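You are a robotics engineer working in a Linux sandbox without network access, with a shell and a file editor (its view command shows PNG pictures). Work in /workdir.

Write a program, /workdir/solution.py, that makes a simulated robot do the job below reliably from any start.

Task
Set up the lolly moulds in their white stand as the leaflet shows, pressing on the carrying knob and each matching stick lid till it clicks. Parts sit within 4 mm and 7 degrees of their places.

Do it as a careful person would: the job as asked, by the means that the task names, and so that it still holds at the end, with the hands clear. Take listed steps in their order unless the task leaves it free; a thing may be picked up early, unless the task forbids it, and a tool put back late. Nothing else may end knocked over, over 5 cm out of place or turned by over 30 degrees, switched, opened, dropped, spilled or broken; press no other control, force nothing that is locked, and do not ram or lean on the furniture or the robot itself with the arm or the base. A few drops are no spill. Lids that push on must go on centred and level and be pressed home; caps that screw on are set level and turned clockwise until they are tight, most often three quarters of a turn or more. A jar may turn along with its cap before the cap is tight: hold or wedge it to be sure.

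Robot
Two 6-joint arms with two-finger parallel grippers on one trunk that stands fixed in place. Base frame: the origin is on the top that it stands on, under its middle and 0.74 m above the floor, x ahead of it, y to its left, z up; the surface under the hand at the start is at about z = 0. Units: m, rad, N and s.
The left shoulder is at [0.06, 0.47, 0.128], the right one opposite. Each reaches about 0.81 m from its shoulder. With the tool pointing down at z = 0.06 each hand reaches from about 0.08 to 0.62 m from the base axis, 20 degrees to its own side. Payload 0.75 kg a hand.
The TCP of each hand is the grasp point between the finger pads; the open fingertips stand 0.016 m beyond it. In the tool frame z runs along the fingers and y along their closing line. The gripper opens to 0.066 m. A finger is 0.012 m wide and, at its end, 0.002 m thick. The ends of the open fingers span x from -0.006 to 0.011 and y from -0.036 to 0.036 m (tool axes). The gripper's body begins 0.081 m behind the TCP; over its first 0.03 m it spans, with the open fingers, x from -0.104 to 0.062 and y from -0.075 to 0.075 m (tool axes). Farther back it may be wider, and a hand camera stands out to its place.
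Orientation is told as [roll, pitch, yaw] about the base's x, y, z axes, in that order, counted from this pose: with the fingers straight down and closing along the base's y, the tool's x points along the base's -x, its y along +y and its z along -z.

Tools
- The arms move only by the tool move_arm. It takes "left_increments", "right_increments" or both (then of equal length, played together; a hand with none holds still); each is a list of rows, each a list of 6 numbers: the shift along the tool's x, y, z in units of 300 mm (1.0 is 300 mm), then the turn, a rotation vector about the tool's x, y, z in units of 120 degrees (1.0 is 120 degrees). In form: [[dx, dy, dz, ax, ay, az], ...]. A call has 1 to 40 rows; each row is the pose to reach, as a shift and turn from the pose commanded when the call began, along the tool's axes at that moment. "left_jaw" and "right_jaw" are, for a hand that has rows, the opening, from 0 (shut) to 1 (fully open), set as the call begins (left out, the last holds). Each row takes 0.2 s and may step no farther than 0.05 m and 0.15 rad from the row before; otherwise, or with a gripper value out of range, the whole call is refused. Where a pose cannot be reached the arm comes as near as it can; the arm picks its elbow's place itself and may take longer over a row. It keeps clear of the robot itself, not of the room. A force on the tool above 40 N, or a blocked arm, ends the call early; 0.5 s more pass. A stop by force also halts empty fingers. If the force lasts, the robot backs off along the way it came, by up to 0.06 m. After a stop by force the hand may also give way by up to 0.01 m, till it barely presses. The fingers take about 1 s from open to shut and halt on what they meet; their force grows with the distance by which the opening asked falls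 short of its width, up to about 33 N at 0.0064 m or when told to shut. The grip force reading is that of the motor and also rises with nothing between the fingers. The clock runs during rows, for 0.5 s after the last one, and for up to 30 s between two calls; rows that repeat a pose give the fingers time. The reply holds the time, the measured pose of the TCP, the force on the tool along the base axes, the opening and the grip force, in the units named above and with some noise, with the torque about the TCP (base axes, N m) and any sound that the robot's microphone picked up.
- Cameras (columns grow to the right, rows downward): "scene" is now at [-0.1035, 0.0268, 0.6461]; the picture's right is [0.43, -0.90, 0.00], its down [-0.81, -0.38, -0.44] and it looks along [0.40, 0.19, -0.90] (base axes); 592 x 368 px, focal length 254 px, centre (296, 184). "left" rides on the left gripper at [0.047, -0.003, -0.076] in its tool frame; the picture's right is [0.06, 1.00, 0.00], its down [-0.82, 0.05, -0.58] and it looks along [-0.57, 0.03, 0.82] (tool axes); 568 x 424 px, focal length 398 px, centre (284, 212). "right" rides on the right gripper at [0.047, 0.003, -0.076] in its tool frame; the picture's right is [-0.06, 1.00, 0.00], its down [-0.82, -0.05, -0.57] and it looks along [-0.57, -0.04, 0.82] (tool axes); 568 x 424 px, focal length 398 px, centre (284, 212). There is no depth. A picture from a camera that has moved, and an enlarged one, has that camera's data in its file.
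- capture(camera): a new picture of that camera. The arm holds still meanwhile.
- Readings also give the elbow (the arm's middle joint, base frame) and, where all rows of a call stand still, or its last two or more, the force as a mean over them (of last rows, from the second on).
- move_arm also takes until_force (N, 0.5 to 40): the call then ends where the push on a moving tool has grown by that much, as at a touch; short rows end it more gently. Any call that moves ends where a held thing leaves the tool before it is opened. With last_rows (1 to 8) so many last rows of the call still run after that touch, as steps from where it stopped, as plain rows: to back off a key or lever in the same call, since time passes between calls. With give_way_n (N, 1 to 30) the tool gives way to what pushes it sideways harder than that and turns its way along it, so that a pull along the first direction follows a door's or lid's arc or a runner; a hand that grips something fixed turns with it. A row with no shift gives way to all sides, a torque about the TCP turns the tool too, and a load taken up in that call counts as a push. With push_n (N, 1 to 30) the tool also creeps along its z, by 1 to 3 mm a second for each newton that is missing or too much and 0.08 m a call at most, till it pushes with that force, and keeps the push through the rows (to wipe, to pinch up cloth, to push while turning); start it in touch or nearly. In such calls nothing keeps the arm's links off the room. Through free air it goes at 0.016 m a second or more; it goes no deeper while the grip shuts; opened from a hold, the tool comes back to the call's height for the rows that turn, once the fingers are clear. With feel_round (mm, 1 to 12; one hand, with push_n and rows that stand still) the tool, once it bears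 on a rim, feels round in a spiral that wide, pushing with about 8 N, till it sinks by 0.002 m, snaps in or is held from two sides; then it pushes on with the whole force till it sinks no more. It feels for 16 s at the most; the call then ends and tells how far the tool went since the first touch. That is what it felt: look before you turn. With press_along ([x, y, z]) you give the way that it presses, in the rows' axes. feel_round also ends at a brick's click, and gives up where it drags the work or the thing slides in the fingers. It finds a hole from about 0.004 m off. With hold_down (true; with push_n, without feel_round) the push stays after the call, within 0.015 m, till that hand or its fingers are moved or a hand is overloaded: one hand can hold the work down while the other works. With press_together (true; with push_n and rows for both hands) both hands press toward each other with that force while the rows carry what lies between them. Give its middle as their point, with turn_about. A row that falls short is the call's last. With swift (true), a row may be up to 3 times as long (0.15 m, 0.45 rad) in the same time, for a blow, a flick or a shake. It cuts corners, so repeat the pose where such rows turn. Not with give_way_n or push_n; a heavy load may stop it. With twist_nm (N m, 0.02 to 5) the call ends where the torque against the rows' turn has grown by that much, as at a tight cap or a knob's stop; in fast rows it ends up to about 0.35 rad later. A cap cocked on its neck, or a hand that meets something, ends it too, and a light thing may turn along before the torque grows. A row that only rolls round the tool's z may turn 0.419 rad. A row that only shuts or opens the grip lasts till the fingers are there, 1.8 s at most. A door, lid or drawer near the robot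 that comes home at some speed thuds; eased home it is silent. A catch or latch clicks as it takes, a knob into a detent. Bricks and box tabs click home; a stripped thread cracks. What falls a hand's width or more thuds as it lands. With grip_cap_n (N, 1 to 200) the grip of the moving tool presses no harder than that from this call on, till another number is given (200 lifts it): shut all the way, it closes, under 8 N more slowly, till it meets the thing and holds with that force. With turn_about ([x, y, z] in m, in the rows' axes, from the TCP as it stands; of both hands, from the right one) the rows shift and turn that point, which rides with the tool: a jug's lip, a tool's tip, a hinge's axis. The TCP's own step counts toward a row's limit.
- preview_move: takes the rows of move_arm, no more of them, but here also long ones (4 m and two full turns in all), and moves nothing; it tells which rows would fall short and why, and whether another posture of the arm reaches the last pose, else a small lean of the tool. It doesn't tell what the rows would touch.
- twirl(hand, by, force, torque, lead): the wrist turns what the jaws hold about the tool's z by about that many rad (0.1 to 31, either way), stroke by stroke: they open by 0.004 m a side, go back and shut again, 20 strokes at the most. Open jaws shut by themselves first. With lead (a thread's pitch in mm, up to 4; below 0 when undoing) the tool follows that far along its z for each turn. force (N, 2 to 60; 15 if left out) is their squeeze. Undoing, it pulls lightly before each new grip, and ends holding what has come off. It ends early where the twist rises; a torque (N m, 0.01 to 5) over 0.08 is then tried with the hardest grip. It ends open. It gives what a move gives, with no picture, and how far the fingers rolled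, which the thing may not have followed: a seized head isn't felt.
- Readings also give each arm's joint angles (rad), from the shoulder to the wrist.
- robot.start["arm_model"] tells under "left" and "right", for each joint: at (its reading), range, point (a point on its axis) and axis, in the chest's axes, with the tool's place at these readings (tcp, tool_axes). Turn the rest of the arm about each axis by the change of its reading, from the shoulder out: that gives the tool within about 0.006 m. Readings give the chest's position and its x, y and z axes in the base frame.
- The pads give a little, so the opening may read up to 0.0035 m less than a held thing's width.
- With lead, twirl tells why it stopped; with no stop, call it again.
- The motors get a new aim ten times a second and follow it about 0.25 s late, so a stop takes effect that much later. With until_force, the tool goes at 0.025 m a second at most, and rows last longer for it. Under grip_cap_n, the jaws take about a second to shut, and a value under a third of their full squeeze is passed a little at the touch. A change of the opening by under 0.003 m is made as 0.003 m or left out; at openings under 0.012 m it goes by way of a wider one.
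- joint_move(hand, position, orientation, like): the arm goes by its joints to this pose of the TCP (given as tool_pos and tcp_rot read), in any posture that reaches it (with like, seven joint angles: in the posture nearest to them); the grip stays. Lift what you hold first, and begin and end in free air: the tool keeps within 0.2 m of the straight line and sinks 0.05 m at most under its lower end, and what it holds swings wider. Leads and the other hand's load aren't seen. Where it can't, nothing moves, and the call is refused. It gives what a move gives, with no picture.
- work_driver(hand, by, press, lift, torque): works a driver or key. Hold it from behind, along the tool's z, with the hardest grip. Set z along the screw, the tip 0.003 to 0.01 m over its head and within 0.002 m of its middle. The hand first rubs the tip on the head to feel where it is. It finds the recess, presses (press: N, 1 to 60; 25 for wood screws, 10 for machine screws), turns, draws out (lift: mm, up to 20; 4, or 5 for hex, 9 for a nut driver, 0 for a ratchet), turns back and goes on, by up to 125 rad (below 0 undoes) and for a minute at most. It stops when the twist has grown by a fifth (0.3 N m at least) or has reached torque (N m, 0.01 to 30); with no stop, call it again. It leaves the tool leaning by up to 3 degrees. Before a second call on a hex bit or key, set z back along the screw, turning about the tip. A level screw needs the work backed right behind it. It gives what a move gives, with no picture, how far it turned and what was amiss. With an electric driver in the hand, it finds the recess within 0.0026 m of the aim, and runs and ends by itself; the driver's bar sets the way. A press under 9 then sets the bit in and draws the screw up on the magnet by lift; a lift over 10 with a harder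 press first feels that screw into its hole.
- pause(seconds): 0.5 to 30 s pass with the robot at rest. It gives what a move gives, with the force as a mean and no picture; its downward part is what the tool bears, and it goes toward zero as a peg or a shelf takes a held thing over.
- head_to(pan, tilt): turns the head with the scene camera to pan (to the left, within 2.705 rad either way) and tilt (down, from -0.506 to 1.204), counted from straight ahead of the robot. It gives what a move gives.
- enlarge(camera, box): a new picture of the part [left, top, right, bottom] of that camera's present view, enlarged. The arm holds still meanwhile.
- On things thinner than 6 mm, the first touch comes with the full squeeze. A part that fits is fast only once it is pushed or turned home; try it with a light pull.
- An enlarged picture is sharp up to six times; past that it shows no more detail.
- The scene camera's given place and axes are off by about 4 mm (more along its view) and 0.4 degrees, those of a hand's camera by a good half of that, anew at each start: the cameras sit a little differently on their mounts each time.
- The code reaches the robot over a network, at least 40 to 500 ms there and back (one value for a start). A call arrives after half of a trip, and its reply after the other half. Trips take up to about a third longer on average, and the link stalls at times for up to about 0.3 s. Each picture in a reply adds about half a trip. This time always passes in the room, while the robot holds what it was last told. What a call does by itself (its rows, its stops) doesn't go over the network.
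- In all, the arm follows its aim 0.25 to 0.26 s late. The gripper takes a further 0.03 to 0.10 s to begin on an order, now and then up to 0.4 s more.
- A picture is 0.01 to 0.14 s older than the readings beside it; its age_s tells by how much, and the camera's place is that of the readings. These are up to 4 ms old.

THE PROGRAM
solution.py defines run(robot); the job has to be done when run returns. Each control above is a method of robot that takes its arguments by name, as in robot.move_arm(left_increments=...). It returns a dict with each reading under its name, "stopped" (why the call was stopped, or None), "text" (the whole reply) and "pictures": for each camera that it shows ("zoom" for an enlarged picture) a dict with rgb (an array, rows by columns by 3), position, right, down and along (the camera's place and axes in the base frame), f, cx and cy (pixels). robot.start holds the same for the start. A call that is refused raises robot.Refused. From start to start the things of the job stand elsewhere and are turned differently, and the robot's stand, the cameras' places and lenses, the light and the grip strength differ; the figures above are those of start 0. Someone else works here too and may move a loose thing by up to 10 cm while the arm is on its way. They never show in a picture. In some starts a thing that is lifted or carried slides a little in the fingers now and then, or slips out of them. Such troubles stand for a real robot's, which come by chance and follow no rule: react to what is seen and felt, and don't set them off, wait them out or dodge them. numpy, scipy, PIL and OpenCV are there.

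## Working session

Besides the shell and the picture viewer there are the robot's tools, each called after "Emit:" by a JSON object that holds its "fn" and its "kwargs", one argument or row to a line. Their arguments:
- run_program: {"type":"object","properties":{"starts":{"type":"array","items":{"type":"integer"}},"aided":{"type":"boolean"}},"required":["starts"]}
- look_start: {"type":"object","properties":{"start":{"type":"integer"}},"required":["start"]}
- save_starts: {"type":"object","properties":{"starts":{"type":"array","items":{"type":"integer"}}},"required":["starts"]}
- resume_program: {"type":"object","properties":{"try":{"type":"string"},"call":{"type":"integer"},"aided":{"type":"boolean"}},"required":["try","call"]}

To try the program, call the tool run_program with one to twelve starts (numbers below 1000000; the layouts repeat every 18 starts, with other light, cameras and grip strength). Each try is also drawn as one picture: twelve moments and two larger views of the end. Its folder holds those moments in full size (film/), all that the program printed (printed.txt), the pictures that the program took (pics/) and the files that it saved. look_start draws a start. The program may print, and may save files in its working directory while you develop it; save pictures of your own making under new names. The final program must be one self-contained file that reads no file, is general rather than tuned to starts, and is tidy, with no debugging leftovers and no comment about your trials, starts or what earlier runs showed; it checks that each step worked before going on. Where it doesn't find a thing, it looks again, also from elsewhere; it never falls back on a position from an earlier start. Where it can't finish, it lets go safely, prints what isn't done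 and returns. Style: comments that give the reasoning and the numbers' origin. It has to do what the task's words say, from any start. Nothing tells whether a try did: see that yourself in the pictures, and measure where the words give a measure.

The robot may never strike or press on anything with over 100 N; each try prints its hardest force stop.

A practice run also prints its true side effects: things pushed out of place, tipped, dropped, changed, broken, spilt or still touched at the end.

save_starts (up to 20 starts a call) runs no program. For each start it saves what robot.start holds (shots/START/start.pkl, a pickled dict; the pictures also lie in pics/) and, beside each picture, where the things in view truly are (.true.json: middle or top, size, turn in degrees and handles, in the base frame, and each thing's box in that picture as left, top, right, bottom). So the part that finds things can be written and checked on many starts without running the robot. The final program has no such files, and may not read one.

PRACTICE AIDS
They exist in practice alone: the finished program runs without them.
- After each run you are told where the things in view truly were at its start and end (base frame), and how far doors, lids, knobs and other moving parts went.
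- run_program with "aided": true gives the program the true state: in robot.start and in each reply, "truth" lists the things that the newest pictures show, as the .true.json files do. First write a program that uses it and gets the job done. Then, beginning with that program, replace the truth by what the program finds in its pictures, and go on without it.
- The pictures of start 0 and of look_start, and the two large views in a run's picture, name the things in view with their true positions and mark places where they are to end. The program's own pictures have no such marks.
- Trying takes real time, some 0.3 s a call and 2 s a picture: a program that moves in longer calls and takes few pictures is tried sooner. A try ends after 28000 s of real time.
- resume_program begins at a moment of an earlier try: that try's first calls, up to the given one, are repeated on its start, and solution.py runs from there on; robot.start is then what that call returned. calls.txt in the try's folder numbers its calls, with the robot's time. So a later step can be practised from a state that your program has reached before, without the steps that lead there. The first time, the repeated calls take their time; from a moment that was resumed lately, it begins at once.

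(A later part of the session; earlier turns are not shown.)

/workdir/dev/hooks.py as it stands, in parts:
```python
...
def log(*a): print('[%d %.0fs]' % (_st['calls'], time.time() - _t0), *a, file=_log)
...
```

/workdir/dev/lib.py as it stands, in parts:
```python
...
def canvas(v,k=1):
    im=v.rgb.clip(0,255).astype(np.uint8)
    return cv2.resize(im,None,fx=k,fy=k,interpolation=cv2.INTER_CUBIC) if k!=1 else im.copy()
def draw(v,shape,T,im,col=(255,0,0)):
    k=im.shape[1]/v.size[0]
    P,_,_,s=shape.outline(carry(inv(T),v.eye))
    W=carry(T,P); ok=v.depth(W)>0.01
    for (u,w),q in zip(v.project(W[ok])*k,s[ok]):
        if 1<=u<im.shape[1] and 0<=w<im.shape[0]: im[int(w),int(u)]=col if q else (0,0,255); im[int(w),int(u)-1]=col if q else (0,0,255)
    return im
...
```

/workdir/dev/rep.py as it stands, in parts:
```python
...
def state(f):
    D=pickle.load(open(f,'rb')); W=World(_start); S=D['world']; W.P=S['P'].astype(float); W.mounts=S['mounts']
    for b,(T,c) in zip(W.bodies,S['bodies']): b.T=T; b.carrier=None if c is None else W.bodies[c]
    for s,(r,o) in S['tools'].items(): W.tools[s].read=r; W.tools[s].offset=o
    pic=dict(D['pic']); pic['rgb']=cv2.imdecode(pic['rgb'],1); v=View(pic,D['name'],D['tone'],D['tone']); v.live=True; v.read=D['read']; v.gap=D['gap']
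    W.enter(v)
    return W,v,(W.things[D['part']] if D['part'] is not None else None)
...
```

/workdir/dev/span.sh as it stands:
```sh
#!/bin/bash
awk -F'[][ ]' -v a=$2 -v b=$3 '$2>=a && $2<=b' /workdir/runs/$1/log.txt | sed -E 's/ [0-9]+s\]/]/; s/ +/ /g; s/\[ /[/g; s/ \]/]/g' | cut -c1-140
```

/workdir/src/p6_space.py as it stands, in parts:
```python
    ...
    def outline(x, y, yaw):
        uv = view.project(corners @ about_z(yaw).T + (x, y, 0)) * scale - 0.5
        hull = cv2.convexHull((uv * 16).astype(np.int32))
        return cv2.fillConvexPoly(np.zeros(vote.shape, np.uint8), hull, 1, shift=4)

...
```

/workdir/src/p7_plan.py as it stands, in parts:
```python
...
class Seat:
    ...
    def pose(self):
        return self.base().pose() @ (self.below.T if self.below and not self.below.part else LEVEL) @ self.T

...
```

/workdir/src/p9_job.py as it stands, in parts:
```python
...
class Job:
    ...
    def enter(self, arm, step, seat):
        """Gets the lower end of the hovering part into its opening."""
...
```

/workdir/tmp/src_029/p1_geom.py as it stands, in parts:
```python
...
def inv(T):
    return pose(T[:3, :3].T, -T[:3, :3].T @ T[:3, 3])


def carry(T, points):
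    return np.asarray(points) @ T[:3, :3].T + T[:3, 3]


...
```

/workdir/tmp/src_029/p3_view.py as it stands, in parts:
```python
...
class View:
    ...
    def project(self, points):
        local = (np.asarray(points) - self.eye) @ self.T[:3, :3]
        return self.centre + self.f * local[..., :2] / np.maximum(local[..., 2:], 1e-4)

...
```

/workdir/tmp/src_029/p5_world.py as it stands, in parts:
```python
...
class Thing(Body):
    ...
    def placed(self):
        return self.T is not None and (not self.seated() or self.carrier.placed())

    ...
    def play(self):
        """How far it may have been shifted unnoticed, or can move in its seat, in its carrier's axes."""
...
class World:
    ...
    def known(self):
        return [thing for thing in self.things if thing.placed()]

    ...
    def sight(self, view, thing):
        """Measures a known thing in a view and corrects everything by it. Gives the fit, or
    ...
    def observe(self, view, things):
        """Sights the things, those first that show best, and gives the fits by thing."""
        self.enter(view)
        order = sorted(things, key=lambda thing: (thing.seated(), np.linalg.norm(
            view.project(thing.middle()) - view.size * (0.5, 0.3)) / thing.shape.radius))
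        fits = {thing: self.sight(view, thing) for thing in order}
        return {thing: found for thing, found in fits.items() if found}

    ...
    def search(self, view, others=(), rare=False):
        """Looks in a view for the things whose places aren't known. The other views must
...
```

```bash
cd /workdir; dev/span.sh 029_start68 134 265 | grep -v ' mv ' | cut -c1-190 | sed 's/yellow mould/yM/' | head -90
```

```text
[135] look left 2 yM: 0.93 [-1. -0.6 -0.1][0.4 0.1 0.1]
[135] yM puL(z76 w24 a0 c1.5) [437. 414. 113.]
[137] look left 7 S yM: 0.75 [-0.3 -0.3 0.1][0.2 -0.1 -0.1]
[139] look left 7 S yM: 0.85 MOVED [-6.4 2.2 1.9][-1.4 -3.3 0.7]
[140] look scene 4 S yM: unseen
[140] regain yM True [-0.2 0. 0.3] [-0. -0. 0.1]
[143] look left 6 S yM: 0.80 [0.7 -0.2 0.2][0.1 0.4 -0.2]
[144] look scene 5 S yM: 0.49 [1.5 -0.4 -2.][-0.1 0.2 -0.1]
[144] regain yM False [0. 0. 0.] [0. 0. 0.]
[148] DIP True [3.2 3.6 6.2] -> [1.7 2.3 -3.4] n 3 F [0.3 0.4 1.]
[152] SINK False [-2.1 -4.2 -3.7] -> [-2.2 -4.4 -3.9] n 3 at [2.4 -4.4 41.5] tilt [1.1 4.5] yaw -0.3 F [0. 4.2 10.2]
[154] look left 4 S yM: 0.84 [-1.4 0.4 0.5][-0.2 -0.6 0.]
[155] look scene 4 S yM: unseen
[155] regain yM False [0. 0. 0.] [0. 0. 0.]
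[157] look left 6 S yM: 0.83 [0. 0. 0.5][0.1 0.2 0.]
[158] look scene 5 S yM: unseen
[158] regain yM False [0. 0. 0.] [0. 0. 0.]
[160] look left 5 S yM: 0.83 [-0.3 0.1 0.3][-0. -0.1 0.1]
[161] look scene 3 S yM: unseen
[161] regain yM False [0. 0. 0.] [0. 0. 0.]
[167] DIP False [2.1 1.9 5.8] -> [0.8 1.9 -4.5] n 6 F [-2.6 5. 1.9]
[170] SINK False [-2.3 -5.6 -4.5] -> [-2.7 -6.1 -4.6] n 1 at [-3. 6.1 41.4] tilt [-1.8 -5.9] yaw -0.3 F [-0.9 0.4 9.8]
[172] look left 5 S yM: 0.93 [1.2 0.7 0.][-0.4 0.6 -0.5]
[173] look scene 4 S yM: 0.56 [1.8 -0.3 -1.5][0.1 0.5 -0.]
[173] regain yM False [0. 0. 0.] [0. 0. 0.]
[175] look left 7 S yM: 0.86 [-3.2 0.1 0.4][-0. -1.8 0.1]
[176] look scene 5 S yM: unseen
[176] regain yM False [0. 0. 0.] [0. 0. 0.]
[178] look left 6 S yM: 0.88 [-0.3 0. 0.4][0. -0. 0.1]
[179] look scene 3 S yM: unseen
[184] DIP False [4.2 2.9 4.6] -> [3.3 3.9 -3.5] n 4 F [-0.3 0. 3.]
[188] SINK False [-2.7 -2.5 -3.8] -> [-2.9 -2.7 -4.1] n 2 at [3. 2.7 41.8] tilt [-2.1 4.5] yaw 0.0 F [-0.5 4.5 10.4]
[190] look left 4 S yM: 0.88 [-0.2 -0. 0.4][0. -0. 0.]
[191] look scene 4 S yM: 0.55 [2.2 -0.4 -1.3][0.1 0.9 -0.]
[191] regain yM False [0. 0. 0.] [0. 0. 0.]
[193] look left 7 S yM: 0.87 [-1.9 0.3 0.5][-0.1 -1. -0.]
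[194] look scene 5 S yM: unseen
[194] regain yM False [0. 0. 0.] [0. 0. 0.]
[196] look left 4 S yM: 0.77 [0.6 0.2 0.2][-0.1 0.4 -0.]
[197] look scene 4 S yM: unseen
[197] regain yM False [0. 0. 0.] [0. 0. 0.]
[203] DIP False [2.3 4.1 5.1] -> [3.6 2.4 -4.1] n 5 F [-0.1 -1.5 2.5]
[207] SINK False [-1.2 -2.5 -4.8] -> [-1.7 -2.5 -4.9] n 1 at [-1.8 -2.6 40.8] tilt [1.5 -5.] yaw -0.2 F [-2.8 1. 12.]
[209] look left 4 S yM: 0.88 [-1. 0.2 0.3][-0.1 -0.5 0.1]
[210] look scene 5 S yM: 0.49 [2. -0.4 -1.4][0.1 0.7 -0.]
[210] regain yM False [0. 0. 0.] [0. 0. 0.]
[212] look left 6 S yM: 0.87 [-1.3 0.3 0.7][-0.1 -0.5 0.]
[213] look scene 5 S yM: unseen
[213] regain yM False [0. 0. 0.] [0. 0. 0.]
[215] look left 6 S yM: 0.90 [-0.2 0.1 0.5][-0. 0. 0.]
[216] look scene 5 S yM: 0.67 [1. -0.2 -0.6][0. 0.4 0.]
[222] DIP False [3. 3.3 6.1] -> [1.3 1.4 -4.7] n 5 F [-1.3 5.2 6.]
[224] SINK False [-1.6 -2.2 -4.4] -> [-1.5 -2.6 -4.4] n 1 at [1.7 -2.6 41.3] tilt [1.9 4.8] yaw -0.2 F [-1. 3.1 7.6]
[226] look left 4 S yM: 0.83 [-1.1 0.1 0.3][-0. -0.5 0.]
[227] look scene 4 S yM: unseen
[227] regain yM False [0. 0. 0.] [0. 0. 0.]
[229] look left 6 S yM: 0.89 [0.6 -0.1 0.7][0.1 0.5 0.1]
[230] look scene 5 S yM: unseen
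[230] regain yM False [0. 0. 0.] [0. 0. 0.]
[230] SETBACK the yM doesn't find its opening
[231] jaws l 0 -> 22.4
[233] look left 7 S yM: 0.84 [-0.2 -0. 0.2][0. -0. 0.1]
[233] yM puL(z78 w24 a4 c4.5) [196. 111. 113.]
[235] look left 7 S yM: 0.82 [-0. -0. 0.1][0. -0. 0.1]
[237] look left 7 S yM: 0.86 [-0.1 -0. 0.1][0. 0. 0.]
[238] look scene 5 S yM: unseen
[238] regain yM False [0. 0. 0.] [0. 0. 0.]
[240] look left 6 S yM: 0.88 [0.1 -0. -0.][0. 0.1 -0.1]
[241] look scene 5 S yM: 0.66 MOVED [4.2 -0.7 -1.8][-0. 1.9 0.]
[249] DIP True [3.7 4.1 7.2] -> [3. 3.7 -3.6] n 6 F [-1.2 3.6 0.8]
[253] SINK True [-1.8 -2.7 -3.1] -> [-2.8 -4.6 -9.1] n 3 at [2.8 -4.6 35.9] tilt [0.5 3.8] yaw -0.1 F [-0.1 1.8 -0.1]
[257] RIGHT True [8.4 19.2 -6.9] -> [8.5 19.3 -13.5] n 3 at [3.5 -4.8 30.5] tilt [-0.2 -0.2] yaw -0.2 F [-0.6 1.8 0.7]
[258] look left 4 S yM: 0.83 [-4.5 0.5 0.6][-0.1 -2.4 0.1]
[259] look scene 4 S yM: 0.74 [2.3 -0.4 -1.8][0.1 0.8 -0.]
[259] ENTERED yM 21 at [2.2 -6.1 31.6] tilt [-1.8 -0.2] yaw 0.2
[261] look left 4 S yM: 0.83 [-1.5 0.2 1.3][-0. -0.5 0.]
[262] look scene 4 S yM: 0.80 [1.3 -0.2 -0.6][0.1 0.5 -0.1]
[263] jaws l 0.038 -> 38.2
[265] look left 7 S yM: 0.98 [0.9 -0.9 -0.1][-1. -1.1 -0.4]
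```

```bash
cd /workdir; python3 - <<'EOF'
import cv2,numpy as np
R='/workdir/runs/029_start68/'
ims=[cv2.imread(R+f) for f in ('o135_left.jpg','o139_left.jpg','o154_left.jpg','o140_scene.jpg','o155_scene.jpg','o241_scene.jpg')]
ims=[cv2.resize(i,(568,424)) if i.shape[1]!=568 else i for i in ims]
cv2.imwrite('/workdir/tmp/a.png',np.vstack([np.hstack(ims[:3]),np.hstack(ims[3:])]))
EOF
```

```text
(no output)
```

View /workdir/tmp/a.png

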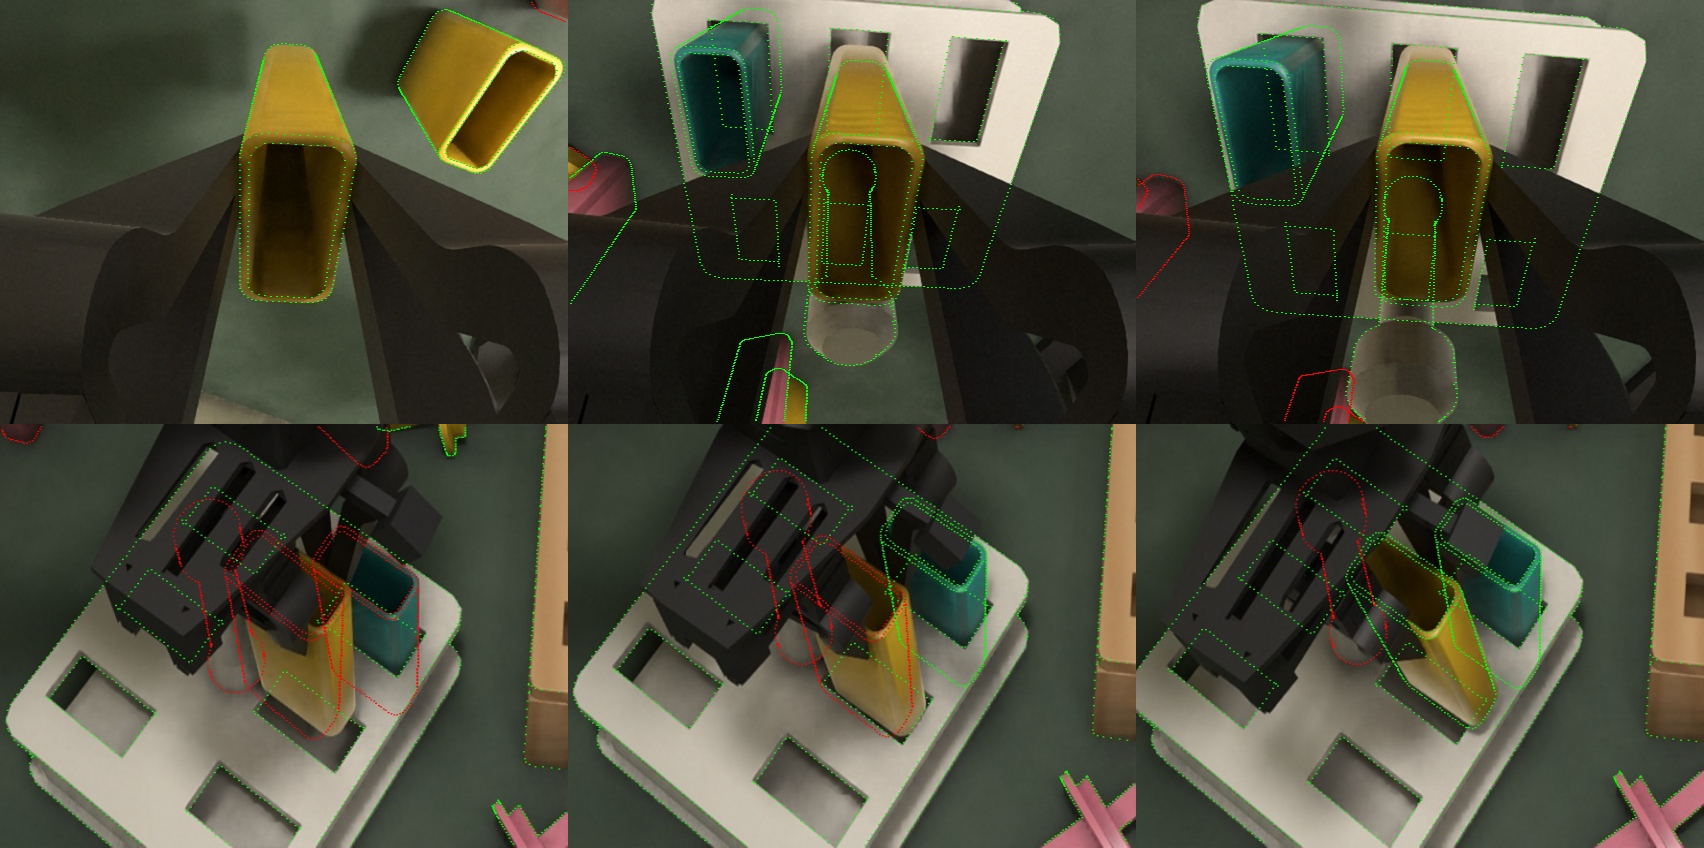

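```bash
cd /workdir; cat dev/rep.py; cat > tmp/t16.py <<'EOF'
import sys; sys.path[:0]=['dev']
from rep import *
np.set_printoptions(precision=2,suppress=True,linewidth=200)
for n in (135,139,154,207+2):
    W,v,part=state(f'runs/029_start68/s{n}.pkl'); W.enter(v)
    ys=np.arange(36,84,2); x=290
    print(n); print(' y',ys); print(' r',v.red[ys,x]); print(' b',v.blue[ys,x]); print(' v',v.light[ys,x]); print(' ch',np.linalg.norm(v.rgb[ys+1,x]-v.rgb[ys-1,x],axis=1).round())
EOF
OMP_NUM_THREADS=1 python3 tmp/t16.py
```

```text
import sys; sys.path[:0]=['dev']
from lib import *
_start=pickle.load(open('/workdir/shots/0/start.pkl','rb'))
def state(f):
    D=pickle.load(open(f,'rb')); W=World(_start); S=D['world']; W.P=S['P'].astype(float); W.mounts=S['mounts']
    for b,(T,c) in zip(W.bodies,S['bodies']): b.T=T; b.carrier=None if c is None else W.bodies[c]
    for s,(r,o) in S['tools'].items(): W.tools[s].read=r; W.tools[s].offset=o
    pic=dict(D['pic']); pic['rgb']=cv2.imdecode(pic['rgb'],1); v=View(pic,D['name'],D['tone'],D['tone']); v.live=True; v.read=D['read']; v.gap=D['gap']
    W.enter(v)
    return W,v,(W.things[D['part']] if D['part'] is not None else None)
def crop(W,v,part,things,k=3,r=70,at=None):
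    im=canvas(v,k)
    for t in things:
        if t.T is not None: draw(v,t.shape,t.pose(),im,(0,255,0) if t is part else (255,0,0))
    u=(v.project(part.pose()[:3,3] if at is None else at)*k).astype(int); r*=k
    im=cv2.copyMakeBorder(im,r,r,r,r,0); u=np.clip(u,0,v.size*k)
    return im[u[1]:u[1]+2*r,u[0]:u[0]+2*r]
if __name__=='__main__':
    ims=[]
    for f in sys.argv[2:]:
        W,v,part=state(f'runs/{sys.argv[1]}/s{int(f):03d}.pkl'); W.observe(v,W.known()); ims.append(crop(W,v,part,[part,W.stand],r=55))
    save(ims,4)
135
 y [36 38 40 42 44 46 48 50 52 54 56 58 60 62 64 66 68 70 72 74 76 78 80 82]
 r [-0.15 -0.15 -0.14 -0.14 -0.05  0.07  0.1   0.1   0.11  0.12  0.12  0.14  0.14  0.15  0.15  0.15  0.16  0.15  0.16  0.16  0.16  0.16  0.16  0.16]
 b [-0.05 -0.05 -0.05 -0.05 -0.23 -0.52 -0.67 -0.69 -0.7  -0.72 -0.77 -0.83 -0.86 -0.86 -0.87 -0.9  -0.96 -1.03 -1.04 -1.06 -1.1  -1.1  -1.08 -1.05]
 v [1.58 1.6  1.58 1.55 1.6  2.19 2.25 2.27 2.28 2.29 2.31 2.31 2.33 2.38 2.41 2.44 2.43 2.4  2.4  2.42 2.42 2.43 2.46 2.5 ]
 ch [ 1.  1.  4.  8. 46. 24.  4.  2.  0.  4.  3.  3.  2.  4.  4.  3.  6.  3.  2.  2.  1.  1.  6.  1.]
139
 y [36 38 40 42 44 46 48 50 52 54 56 58 60 62 64 66 68 70 72 74 76 78 80 82]
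 r [0.01 0.01 0.01 0.01 0.03 0.04 0.05 0.06 0.06 0.06 0.07 0.08 0.1  0.12 0.15 0.15 0.16 0.17 0.19 0.19 0.2  0.2  0.21 0.2 ]
 b [-0.   -0.   -0.   -0.   -0.05 -0.11 -0.14 -0.16 -0.19 -0.22 -0.25 -0.28 -0.35 -0.45 -0.5  -0.56 -0.63 -0.72 -0.77 -0.82 -0.91 -0.94 -1.02 -1.03]
 v [2.23 2.17 2.11 2.11 2.2  2.58 2.57 2.47 2.35 2.24 2.15 2.1  2.02 1.97 1.95 1.96 1.95 1.92 1.93 1.95 1.98 2.02 2.02 2.05]
 ch [ 8.  9.  4.  4. 32. 11.  8. 17. 16. 14. 11. 11. 16. 13.  5.  3.  9.  4.  3.  4.  4.  3.  2.  4.]
154
 y [36 38 40 42 44 46 48 50 52 54 56 58 60 62 64 66 68 70 72 74 76 78 80 82]
 r [-0.   -0.    0.   -0.    0.01  0.06  0.06  0.07  0.08  0.08  0.08  0.09  0.1   0.13  0.14  0.15  0.15  0.17  0.17  0.18  0.18  0.18  0.18  0.19]
 b [-0.   -0.01 -0.   -0.01 -0.05 -0.13 -0.15 -0.16 -0.19 -0.22 -0.25 -0.29 -0.36 -0.45 -0.52 -0.58 -0.64 -0.74 -0.8  -0.85 -0.93 -0.98 -1.   -1.03]
 v [2.5  2.46 2.35 2.22 2.24 2.37 2.42 2.41 2.37 2.31 2.22 2.17 2.05 2.   1.99 1.99 2.02 1.98 2.   2.02 2.02 2.07 2.1  2.12]
 ch [ 8. 11. 19.  2. 17. 10.  2.  5.  9. 13. 10. 12. 21. 12.  5.  5. 10.  4.  3.  4.  4.  4.  2.  2.]
209
 y [36 38 40 42 44 46 48 50 52 54 56 58 60 62 64 66 68 70 72 74 76 78 80 82]
 r [-0.01 -0.   -0.    0.    0.   -0.    0.03  0.05  0.05  0.05  0.06  0.07  0.07  0.08  0.1   0.14  0.15  0.16  0.16  0.17  0.17  0.18  0.17  0.17]
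 b [-0.01 -0.   -0.   -0.   -0.   -0.01 -0.06 -0.15 -0.16 -0.16 -0.19 -0.23 -0.28 -0.34 -0.41 -0.5  -0.56 -0.63 -0.75 -0.79 -0.83 -0.93 -0.98 -1.  ]
 v [2.56 2.55 2.49 2.42 2.39 2.26 2.22 2.35 2.41 2.39 2.32 2.24 2.13 2.06 2.03 1.99 2.02 1.99 1.95 1.99 2.04 2.02 2.05 2.12]
 ch [ 1.  9.  8.  4. 13.  8. 19.  9.  4.  9. 13. 16. 17. 11. 15.  9.  4. 16.  4.  5.  4.  5.  8.  3.]
```

```bash
cd /workdir; cat dev/lib.py | head -20; cat > tmp/t17.py <<'EOF'
import re,glob,pickle
# hover looks (no contact yet) of held moulds/lids
out=[]
for run in sorted(glob.glob('runs/02[789]_start*')):
    cur=None
    for l in open(run+'/log.txt'):
        m=re.match(r'\[(\d+) \d+s\] +(.*)',l)
        if not m: continue
        n,t=int(m[1]),m[2]
        p=re.match(r'(teal|pink|yellow) (mould|lid) pu',t)
        if p: cur=p[0][:-3]; k=0
        elif t.startswith(('DIP','SETBACK')): cur=None
        elif cur and t.startswith('look'):
            g=re.search(cur+r': (unseen|[\d.]+) ?(MOVED)?',t)
            if g: out.append((run[5:],n,t.split()[1],cur,0 if g[1]=='unseen' else float(g[1]),bool(g[2])))
pickle.dump(out,open('tmp/hover.pkl','wb'))
import numpy as np
for c in ('teal','pink','yellow'):
  for k in ('mould','lid'):
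    for sc in (False,True):
        r=[o for o in out if o[3]==c+' '+k and (o[2]=='scene')==sc]; s=np.array([o[4] for o in r])
        print(c,k,'scene' if sc else 'hand',len(r),np.percentile(s,[2,10,50]).round(2),'moved',sum(o[5] for o in r), 'unseen',(s==0).sum())
for c in ('teal','pink','yellow'): print([(o[0],o[1],o[4]) for o in out if o[3]==c+' mould' and o[2]!='scene' and o[5]])
EOF
python3 tmp/t17.py
```

```text
import sys,glob,os,json,pickle
_here=os.path.dirname(os.path.abspath(__file__))
for _f in sorted(glob.glob(_here+'/../src/p*.py')): exec(compile(open(_f).read(),_f,'exec'))
def load(png):
    j=json.load(open(png[:-4]+'.json'))
    p={k:(np.array(v) if isinstance(v,list) else v) for k,v in j.items()}
    p['rgb']=cv2.imread(png)[:,:,::-1].copy()
    return p
def truth_pose(t,mid):
    T=turn(Z,t['yaw']*DEG)@turn(Y,t['tilt']*DEG)
    T[:3,3]=np.array(t['centre'])-T[:3,:3]@mid
    return T
def canvas(v,k=1):
    im=v.rgb.clip(0,255).astype(np.uint8)
    return cv2.resize(im,None,fx=k,fy=k,interpolation=cv2.INTER_CUBIC) if k!=1 else im.copy()
def draw(v,shape,T,im,col=(255,0,0)):
    k=im.shape[1]/v.size[0]
    P,_,_,s=shape.outline(carry(inv(T),v.eye))
    W=carry(T,P); ok=v.depth(W)>0.01
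    for (u,w),q in zip(v.project(W[ok])*k,s[ok]):
teal mould hand 195 [0.66 0.73 0.85] moved 16 unseen 0
teal mould scene 153 [0.   0.   0.65] moved 3 unseen 38
teal lid hand 189 [0.88 0.93 0.96] moved 3 unseen 0
teal lid scene 136 [0.   0.   0.97] moved 1 unseen 27
pink mould hand 195 [0.71 0.8  0.9 ] moved 5 unseen 0
pink mould scene 150 [0.   0.67 0.9 ] moved 1 unseen 10
pink lid hand 186 [0.88 0.93 0.97] moved 4 unseen 0
pink lid scene 133 [0.   0.   0.96] moved 0 unseen 18
yellow mould hand 224 [0.67 0.74 0.85] moved 38 unseen 0
yellow mould scene 157 [0.   0.   0.72] moved 17 unseen 32
yellow lid hand 190 [0.88 0.93 0.97] moved 5 unseen 0
yellow lid scene 129 [0.   0.   0.96] moved 0 unseen 21
[('027_start37', 187, 0.83), ('027_start39', 255, 0.66), ('027_start41', 323, 0.91), ('028_start43', 199, 0.89), ('028_start45', 773, 0.84), ('028_start48', 301, 0.86), ('028_start49', 90, 0.82), ('028_start49', 322, 0.84), ('028_start49', 326, 0.81), ('028_start51', 337, 0.81), ('028_start54', 325, 0.77), ('029_start59', 326, 0.86), ('029_start60', 375, 0.91), ('029_start61', 191, 0.89), ('029_start65', 372, 0.85), ('029_start70', 346, 0.77)]
[('027_start39', 99, 0.93), ('028_start46', 181, 0.91), ('028_start49', 182, 0.85), ('028_start51', 190, 0.82), ('029_start59', 196, 0.83)]
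[('027_start37', 277, 0.9), ('027_start39', 334, 0.95), ('027_start40', 302, 0.9), ('027_start41', 139, 0.83), ('028_start43', 135, 0.88), ('028_start44', 135, 0.83), ('028_start44', 271, 0.89), ('028_start45', 291, 0.96), ('028_start46', 141, 0.85), ('028_start46', 265, 0.9), ('028_start47', 165, 0.82), ('028_start48', 135, 0.85), ('028_start48', 252, 0.87), ('028_start49', 132, 0.8), ('028_start50', 286, 0.9), ('029_start55', 140, 0.84), ('029_start55', 299, 0.83), ('029_start56', 156, 0.83), ('029_start56', 343, 0.8), ('029_start57', 140, 0.87), ('029_start57', 290, 0.87), ('029_start58', 151, 0.81), ('029_start58', 287, 0.73), ('029_start59', 145, 0.8), ('029_start59', 280, 0.85), ('029_start60', 159, 0.86), ('029_start60', 332, 0.86), ('029_start60', 338, 0.91), ('029_start61', 143, 0.87), ('029_start61', 276, 0.85), ('029_start65', 325, 0.9), ('029_start65', 331, 0.85), ('029_start68', 139, 0.85), ('029_start68', 371, 0.9), ('029_start68', 377, 0.86), ('029_start70', 160, 0.87), ('029_start70', 302, 0.83), ('029_start70', 308, 0.8)]
```

```bash
cd /workdir; cat > tmp/t18.py <<'EOF'
import sys; sys.path[:0]=['dev']
from rep import *
np.set_printoptions(precision=2,suppress=True,linewidth=200)
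ims=[]
for run,n in [('027_start37', 187), ('027_start39', 255), ('028_start49', 90), ('028_start54', 325), ('029_start61', 191), ('029_start70', 346),('028_start46', 181),('028_start51', 190),('029_start59', 196),('029_start58', 287)]:
    W,v,part=state(f'runs/{run}/s{n:03d}.pkl'); W.enter(v); T=part.pose().copy(); at=T[:3,3]
    im=canvas(v,3); draw(v,part.shape,T,im,(255,0,0)); W.observe(v,W.known()); draw(v,part.shape,part.pose(),im,(0,255,0))
    u=(v.project(carry(T,(0,0,0.02)))*3).astype(int); im=cv2.copyMakeBorder(im,180,180,180,180,0); ims.append(im[u[1]:u[1]+360,u[0]:u[0]+360,::-1])
    x=int(v.project(at)[0]); y0=int(v.project(carry(T,part.kind.skin))[:,1].min()); ys=np.arange(y0-6,y0+30,3).clip(0,423)
    if n in(187,90,191,181): print(run,n); print(' r',v.red[ys,x]); print(' b',v.blue[ys,x]); print(' v',v.light[ys,x])
cv2.imwrite('tmp/a.png',np.vstack([np.hstack(ims[:5]),np.hstack(ims[5:])]))
EOF
OMP_NUM_THREADS=1 python3 tmp/t18.py
```

```text
027_start37 187
 r [-0.01 -0.01 -0.07 -0.11 -0.12 -0.14 -0.18 -0.23 -0.28 -0.33 -0.41 -0.48]
 b [ 0.01  0.01  0.   -0.01 -0.   -0.   -0.01 -0.   -0.   -0.01 -0.01 -0.01]
 v [2.03 2.07 2.21 2.53 2.51 2.42 2.27 2.11 2.05 2.   1.91 1.85]
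028_start49 90
 r [-0.08 -0.08 -0.08 -0.08 -0.08 -0.1  -0.14 -0.17 -0.24 -0.33 -0.42 -0.53]
 b [-0.08 -0.08 -0.08 -0.08 -0.08 -0.09 -0.1  -0.1  -0.1  -0.11 -0.1  -0.1 ]
 v [1.63 1.63 1.63 1.63 1.63 1.53 1.3  1.2  1.08 1.   0.96 0.92]
029_start61 191
 r [ 0.03  0.   -0.11 -0.12 -0.13 -0.16 -0.2  -0.23 -0.28 -0.34 -0.39 -0.44]
 b [-0.12 -0.13 -0.03  0.02  0.02  0.02  0.02  0.02  0.02  0.01 -0.    0.01]
 v [0.51 0.54 1.41 2.92 2.9  2.83 2.63 2.43 2.37 2.25 2.17 2.13]
028_start46 181
 r [-0.   -0.    0.01 -0.01 -0.    0.02  0.09  0.14  0.17  0.21  0.26  0.3 ]
 b [-0.06 -0.06 -0.06 -0.01 -0.01 -0.02 -0.04 -0.05 -0.04 -0.05 -0.05 -0.05]
 v [0.97 0.97 1.   1.7  1.71 1.69 1.57 1.46 1.39 1.3  1.23 1.18]Traceback (most recent call last):
  File "/workdir/tmp/t18.py", line 11, in <module>
    cv2.imwrite('tmp/a.png',np.vstack([np.hstack(ims[:5]),np.hstack(ims[5:])]))
                                                          ~~~~~~~~~^^^^^^^^^
    return _nx.concatenate(arrs, 1, dtype=dtype, casting=casting)
           ~~~~~~~~~~~~~~~^^^^^^^^^^^^^^^^^^^^^^^^^^^^^^^^^^^^^^^
ValueError: all the input array dimensions except for the concatenation axis must match exactly, but along dimension 0, the array at index 0 has size 0 and the array at index 1 has size 360
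```

View /workdir/tmp/a.png

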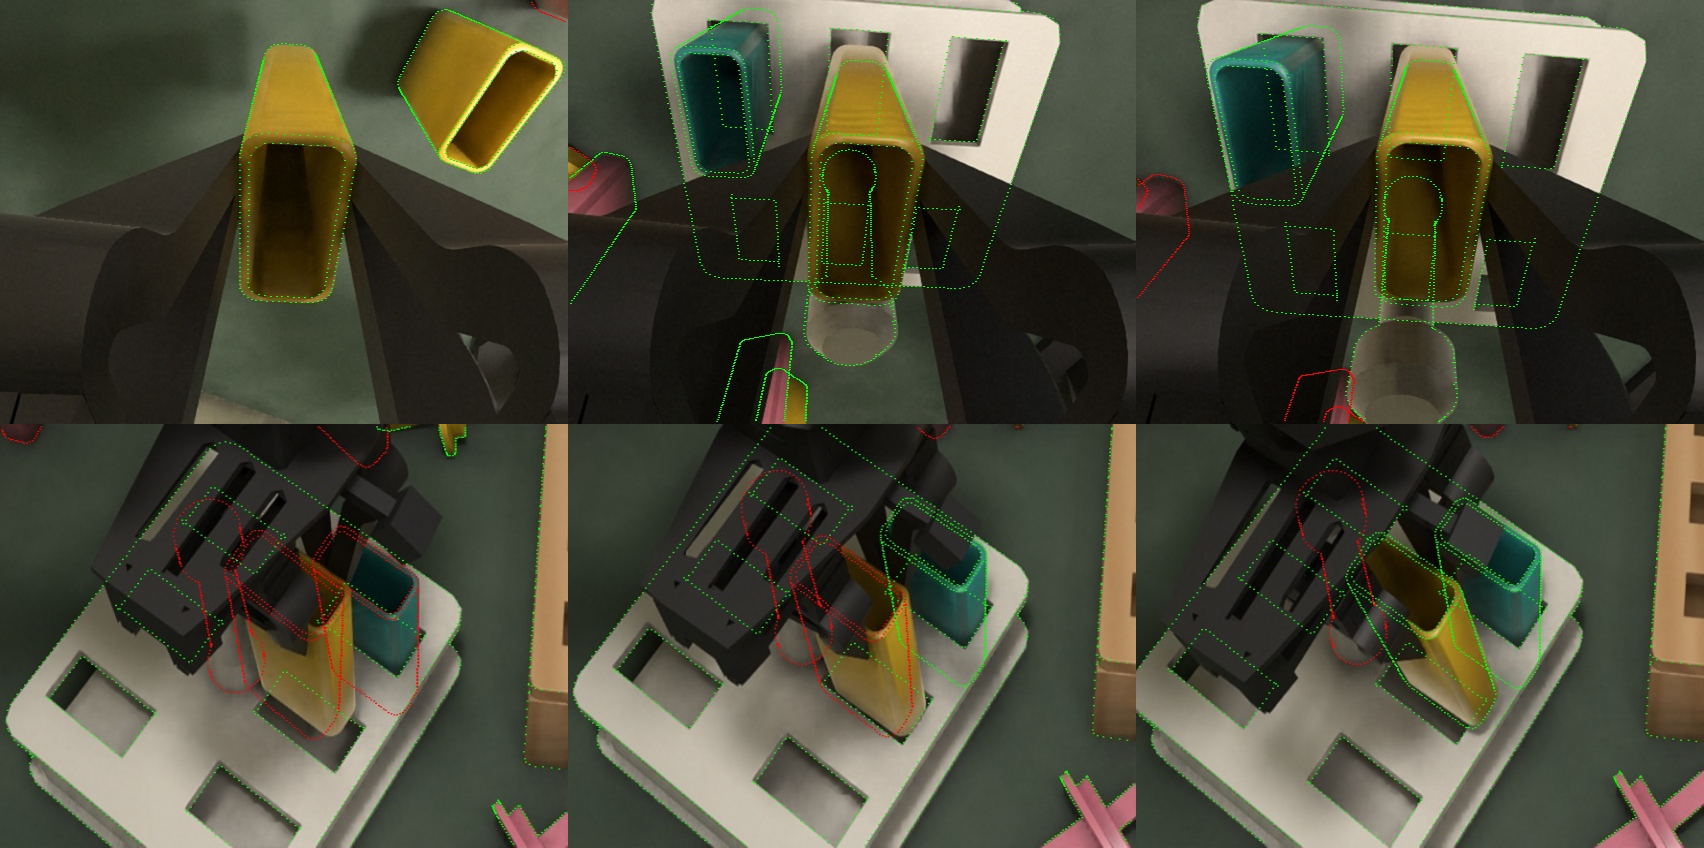

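```bash
cd /workdir; nproc; cat > tmp/bench_pale.py <<'EOF'
import sys,re,glob,os; sys.path[:0]=['dev']
from rep import *
import multiprocessing as mp
def cases():
    out=[]
    for run in sorted(glob.glob('runs/02[89]_start*')):
        cur=None; first=False
        for l in open(run+'/log.txt'):
            m=re.match(r'\[(\d+) \d+s\] +(.*)',l)
            if not m: continue
            n,t=int(m[1]),m[2]
            if re.match(r'\w+ \w+ (pi|ta)[LR]',t): first=True
            p=re.match(r'(teal|pink|yellow) (mould|lid) pu',t)
            if p:
                cur=[] if first else None; first=False
                if cur is not None: out.append((run,p[0][:-3],cur))
            elif t.startswith(('DIP','SETBACK')): cur=None
            elif cur is not None and t.startswith('look'): cur.append(n)
    return [c for c in out if len(c[2])>2]
def one(c):
    run,name,ns=c; W0,v,p0=state(f'{run}/s{ns[0]:03d}.pkl'); res=[]
    for n in ns[1:]:
        for loosen in (0,1):
            W,v,part=state(f'{run}/s{n:03d}.pkl')
            if not isinstance(part.carrier,Tool): continue
            part.T=p0.T.copy()
            if loosen: W.loosen(part,part.play()/25)
            W.enter(v)
            if W.stand.placed(): W.sight(v,W.stand)
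            f=W.sight(v,part); d=carry(inv(p0.T)@part.T,(0,0,0 if 'mould' in name else -0.007))-(0,0,0 if 'mould' in name else -0.007)
            res.append((run,n,name,v.name=='scene',loosen,f.share if f else 0,np.linalg.norm(d[:2])*1000,d[2]*1000))
    return res
if __name__=='__main__':
    C=[c for c in cases() if sys.argv[1] in c[1]]
    R=sum(mp.Pool(int(os.environ.get('J',4))).map(one,C),[]); pickle.dump(R,open('tmp/bench_%s.pkl'%sys.argv[2],'wb'))
    for name in sorted({r[2] for r in R}):
        for sc in (False,True):
            o=f'{name:13s}'+('scene' if sc else 'hand ')
            for lo in (0,1):
                a=np.array([r[5:] for r in R if r[2]==name and r[3]==sc and r[4]==lo])
                o+=f' | n{len(a)} share {np.percentile(a[:,0],[10,50]).round(2)} xy {np.percentile(a[:,1],[50,90,97]).round(1)} >2mm {(a[:,1]>2).sum():2d} z {np.percentile(abs(a[:,2]),90):.1f}'
            print(o)
EOF
time OMP_NUM_THREADS=1 python3 tmp/bench_pale.py mould old
```

```text
2
pink mould   hand  | n96 share [0.79 0.88] xy [0.3 1.2 4.3] >2mm  7 z 0.9 | n96 share [0.8  0.89] xy [1.7 4.1 4.4] >2mm 40 z 1.0
pink mould   scene | n111 share [0.69 0.92] xy [0.3 1.  1.5] >2mm  2 z 1.2 | n111 share [0.71 0.91] xy [0.9 2.  3.2] >2mm 11 z 1.6
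teal mould   hand  | n94 share [0.7  0.85] xy [0.6 4.4 5.7] >2mm 23 z 1.8 | n94 share [0.74 0.85] xy [2.5 4.1 5.2] >2mm 51 z 1.1
teal mould   scene | n112 share [0.   0.69] xy [0.2 1.3 2.1] >2mm  6 z 1.0 | n112 share [0.   0.72] xy [0.8 2.7 4.2] >2mm 21 z 1.6
yellow mould hand  | n96 share [0.74 0.86] xy [3.5 6.7 7.6] >2mm 52 z 2.9 | n96 share [0.76 0.85] xy [3.7 5.7 6.4] >2mm 80 z 1.9
yellow mould scene | n101 share [0.   0.73] xy [0.2 1.2 2.5] >2mm  4 z 1.9 | n101 share [0.   0.75] xy [0.8 2.4 4.3] >2mm 14 z 2.2
real	4m12.887s
user	6m56.359s
sys	0m2.584s
```

```bash
cd /workdir; cat > tmp/t19.py <<'EOF'
import sys; sys.path[:0]=['dev','tmp']
from bench_pale import *
import random
random.seed(1); ims=[]; data={}
C=[c for c in cases() if 'mould' in c[1]]
for col in ('yellow','teal','pink'):
    cs=[c for c in C if col in c[1]]; random.shuffle(cs); k=0
    for run,name,ns in cs:
        W0,v,p0=state(f'{run}/s{ns[0]:03d}.pkl'); W,v,part=state(f'{run}/s{ns[-2]:03d}.pkl')
        if v.name=='scene' or not isinstance(part.carrier,Tool): continue
        part.T=p0.T.copy(); T=part.pose(); u=v.project(carry(T,(0,0,0.01)))
        if not (20<u[1]<400): continue
        im=canvas(v,3); P,_,_,s=part.shape.outline(carry(inv(T),v.eye))
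        for a,b in (v.project(carry(T,P[s]))*3).astype(int)[::2]:
            if 0<=a<im.shape[1] and 0<=b<im.shape[0]: im[b,a]=(255,0,0)
        u=(u*3).astype(int); im=cv2.copyMakeBorder(im,120,120,120,120,0); ims.append(im[u[1]-20:u[1]+200,u[0]:u[0]+240,::-1]); k+=1
        if k==8: break
cv2.imwrite('tmp/a.png',np.vstack([np.hstack(ims[i:i+8]) for i in (0,8,16)]))
EOF
OMP_NUM_THREADS=1 python3 tmp/t19.py
```

```text
(no output)
```

View /workdir/tmp/a.png

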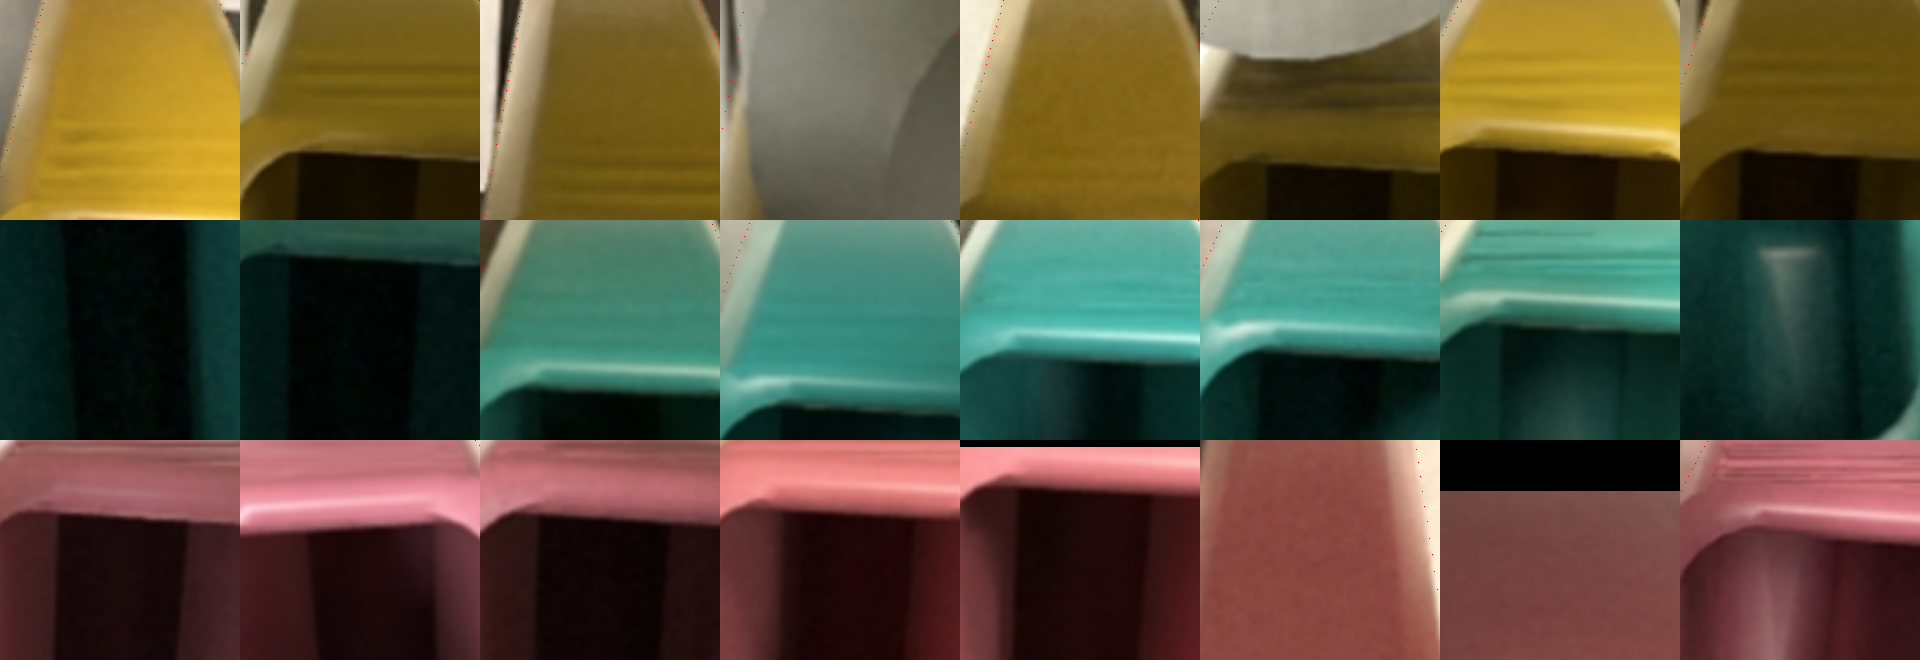

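```bash
cd /workdir; sed -i 's/u=v.project(carry(T,(0,0,0.01)))/U=v.project(carry(T,part.kind.skin)); u=np.array([v.project(T[:3,3])[0],U[:,1].min()+12])/; s/im\[u\[1\]-20:u\[1\]+200/im[u[1]+50:u[1]+270/' tmp/t19.py; OMP_NUM_THREADS=1 python3 tmp/t19.py
```

```text
(no output)
```

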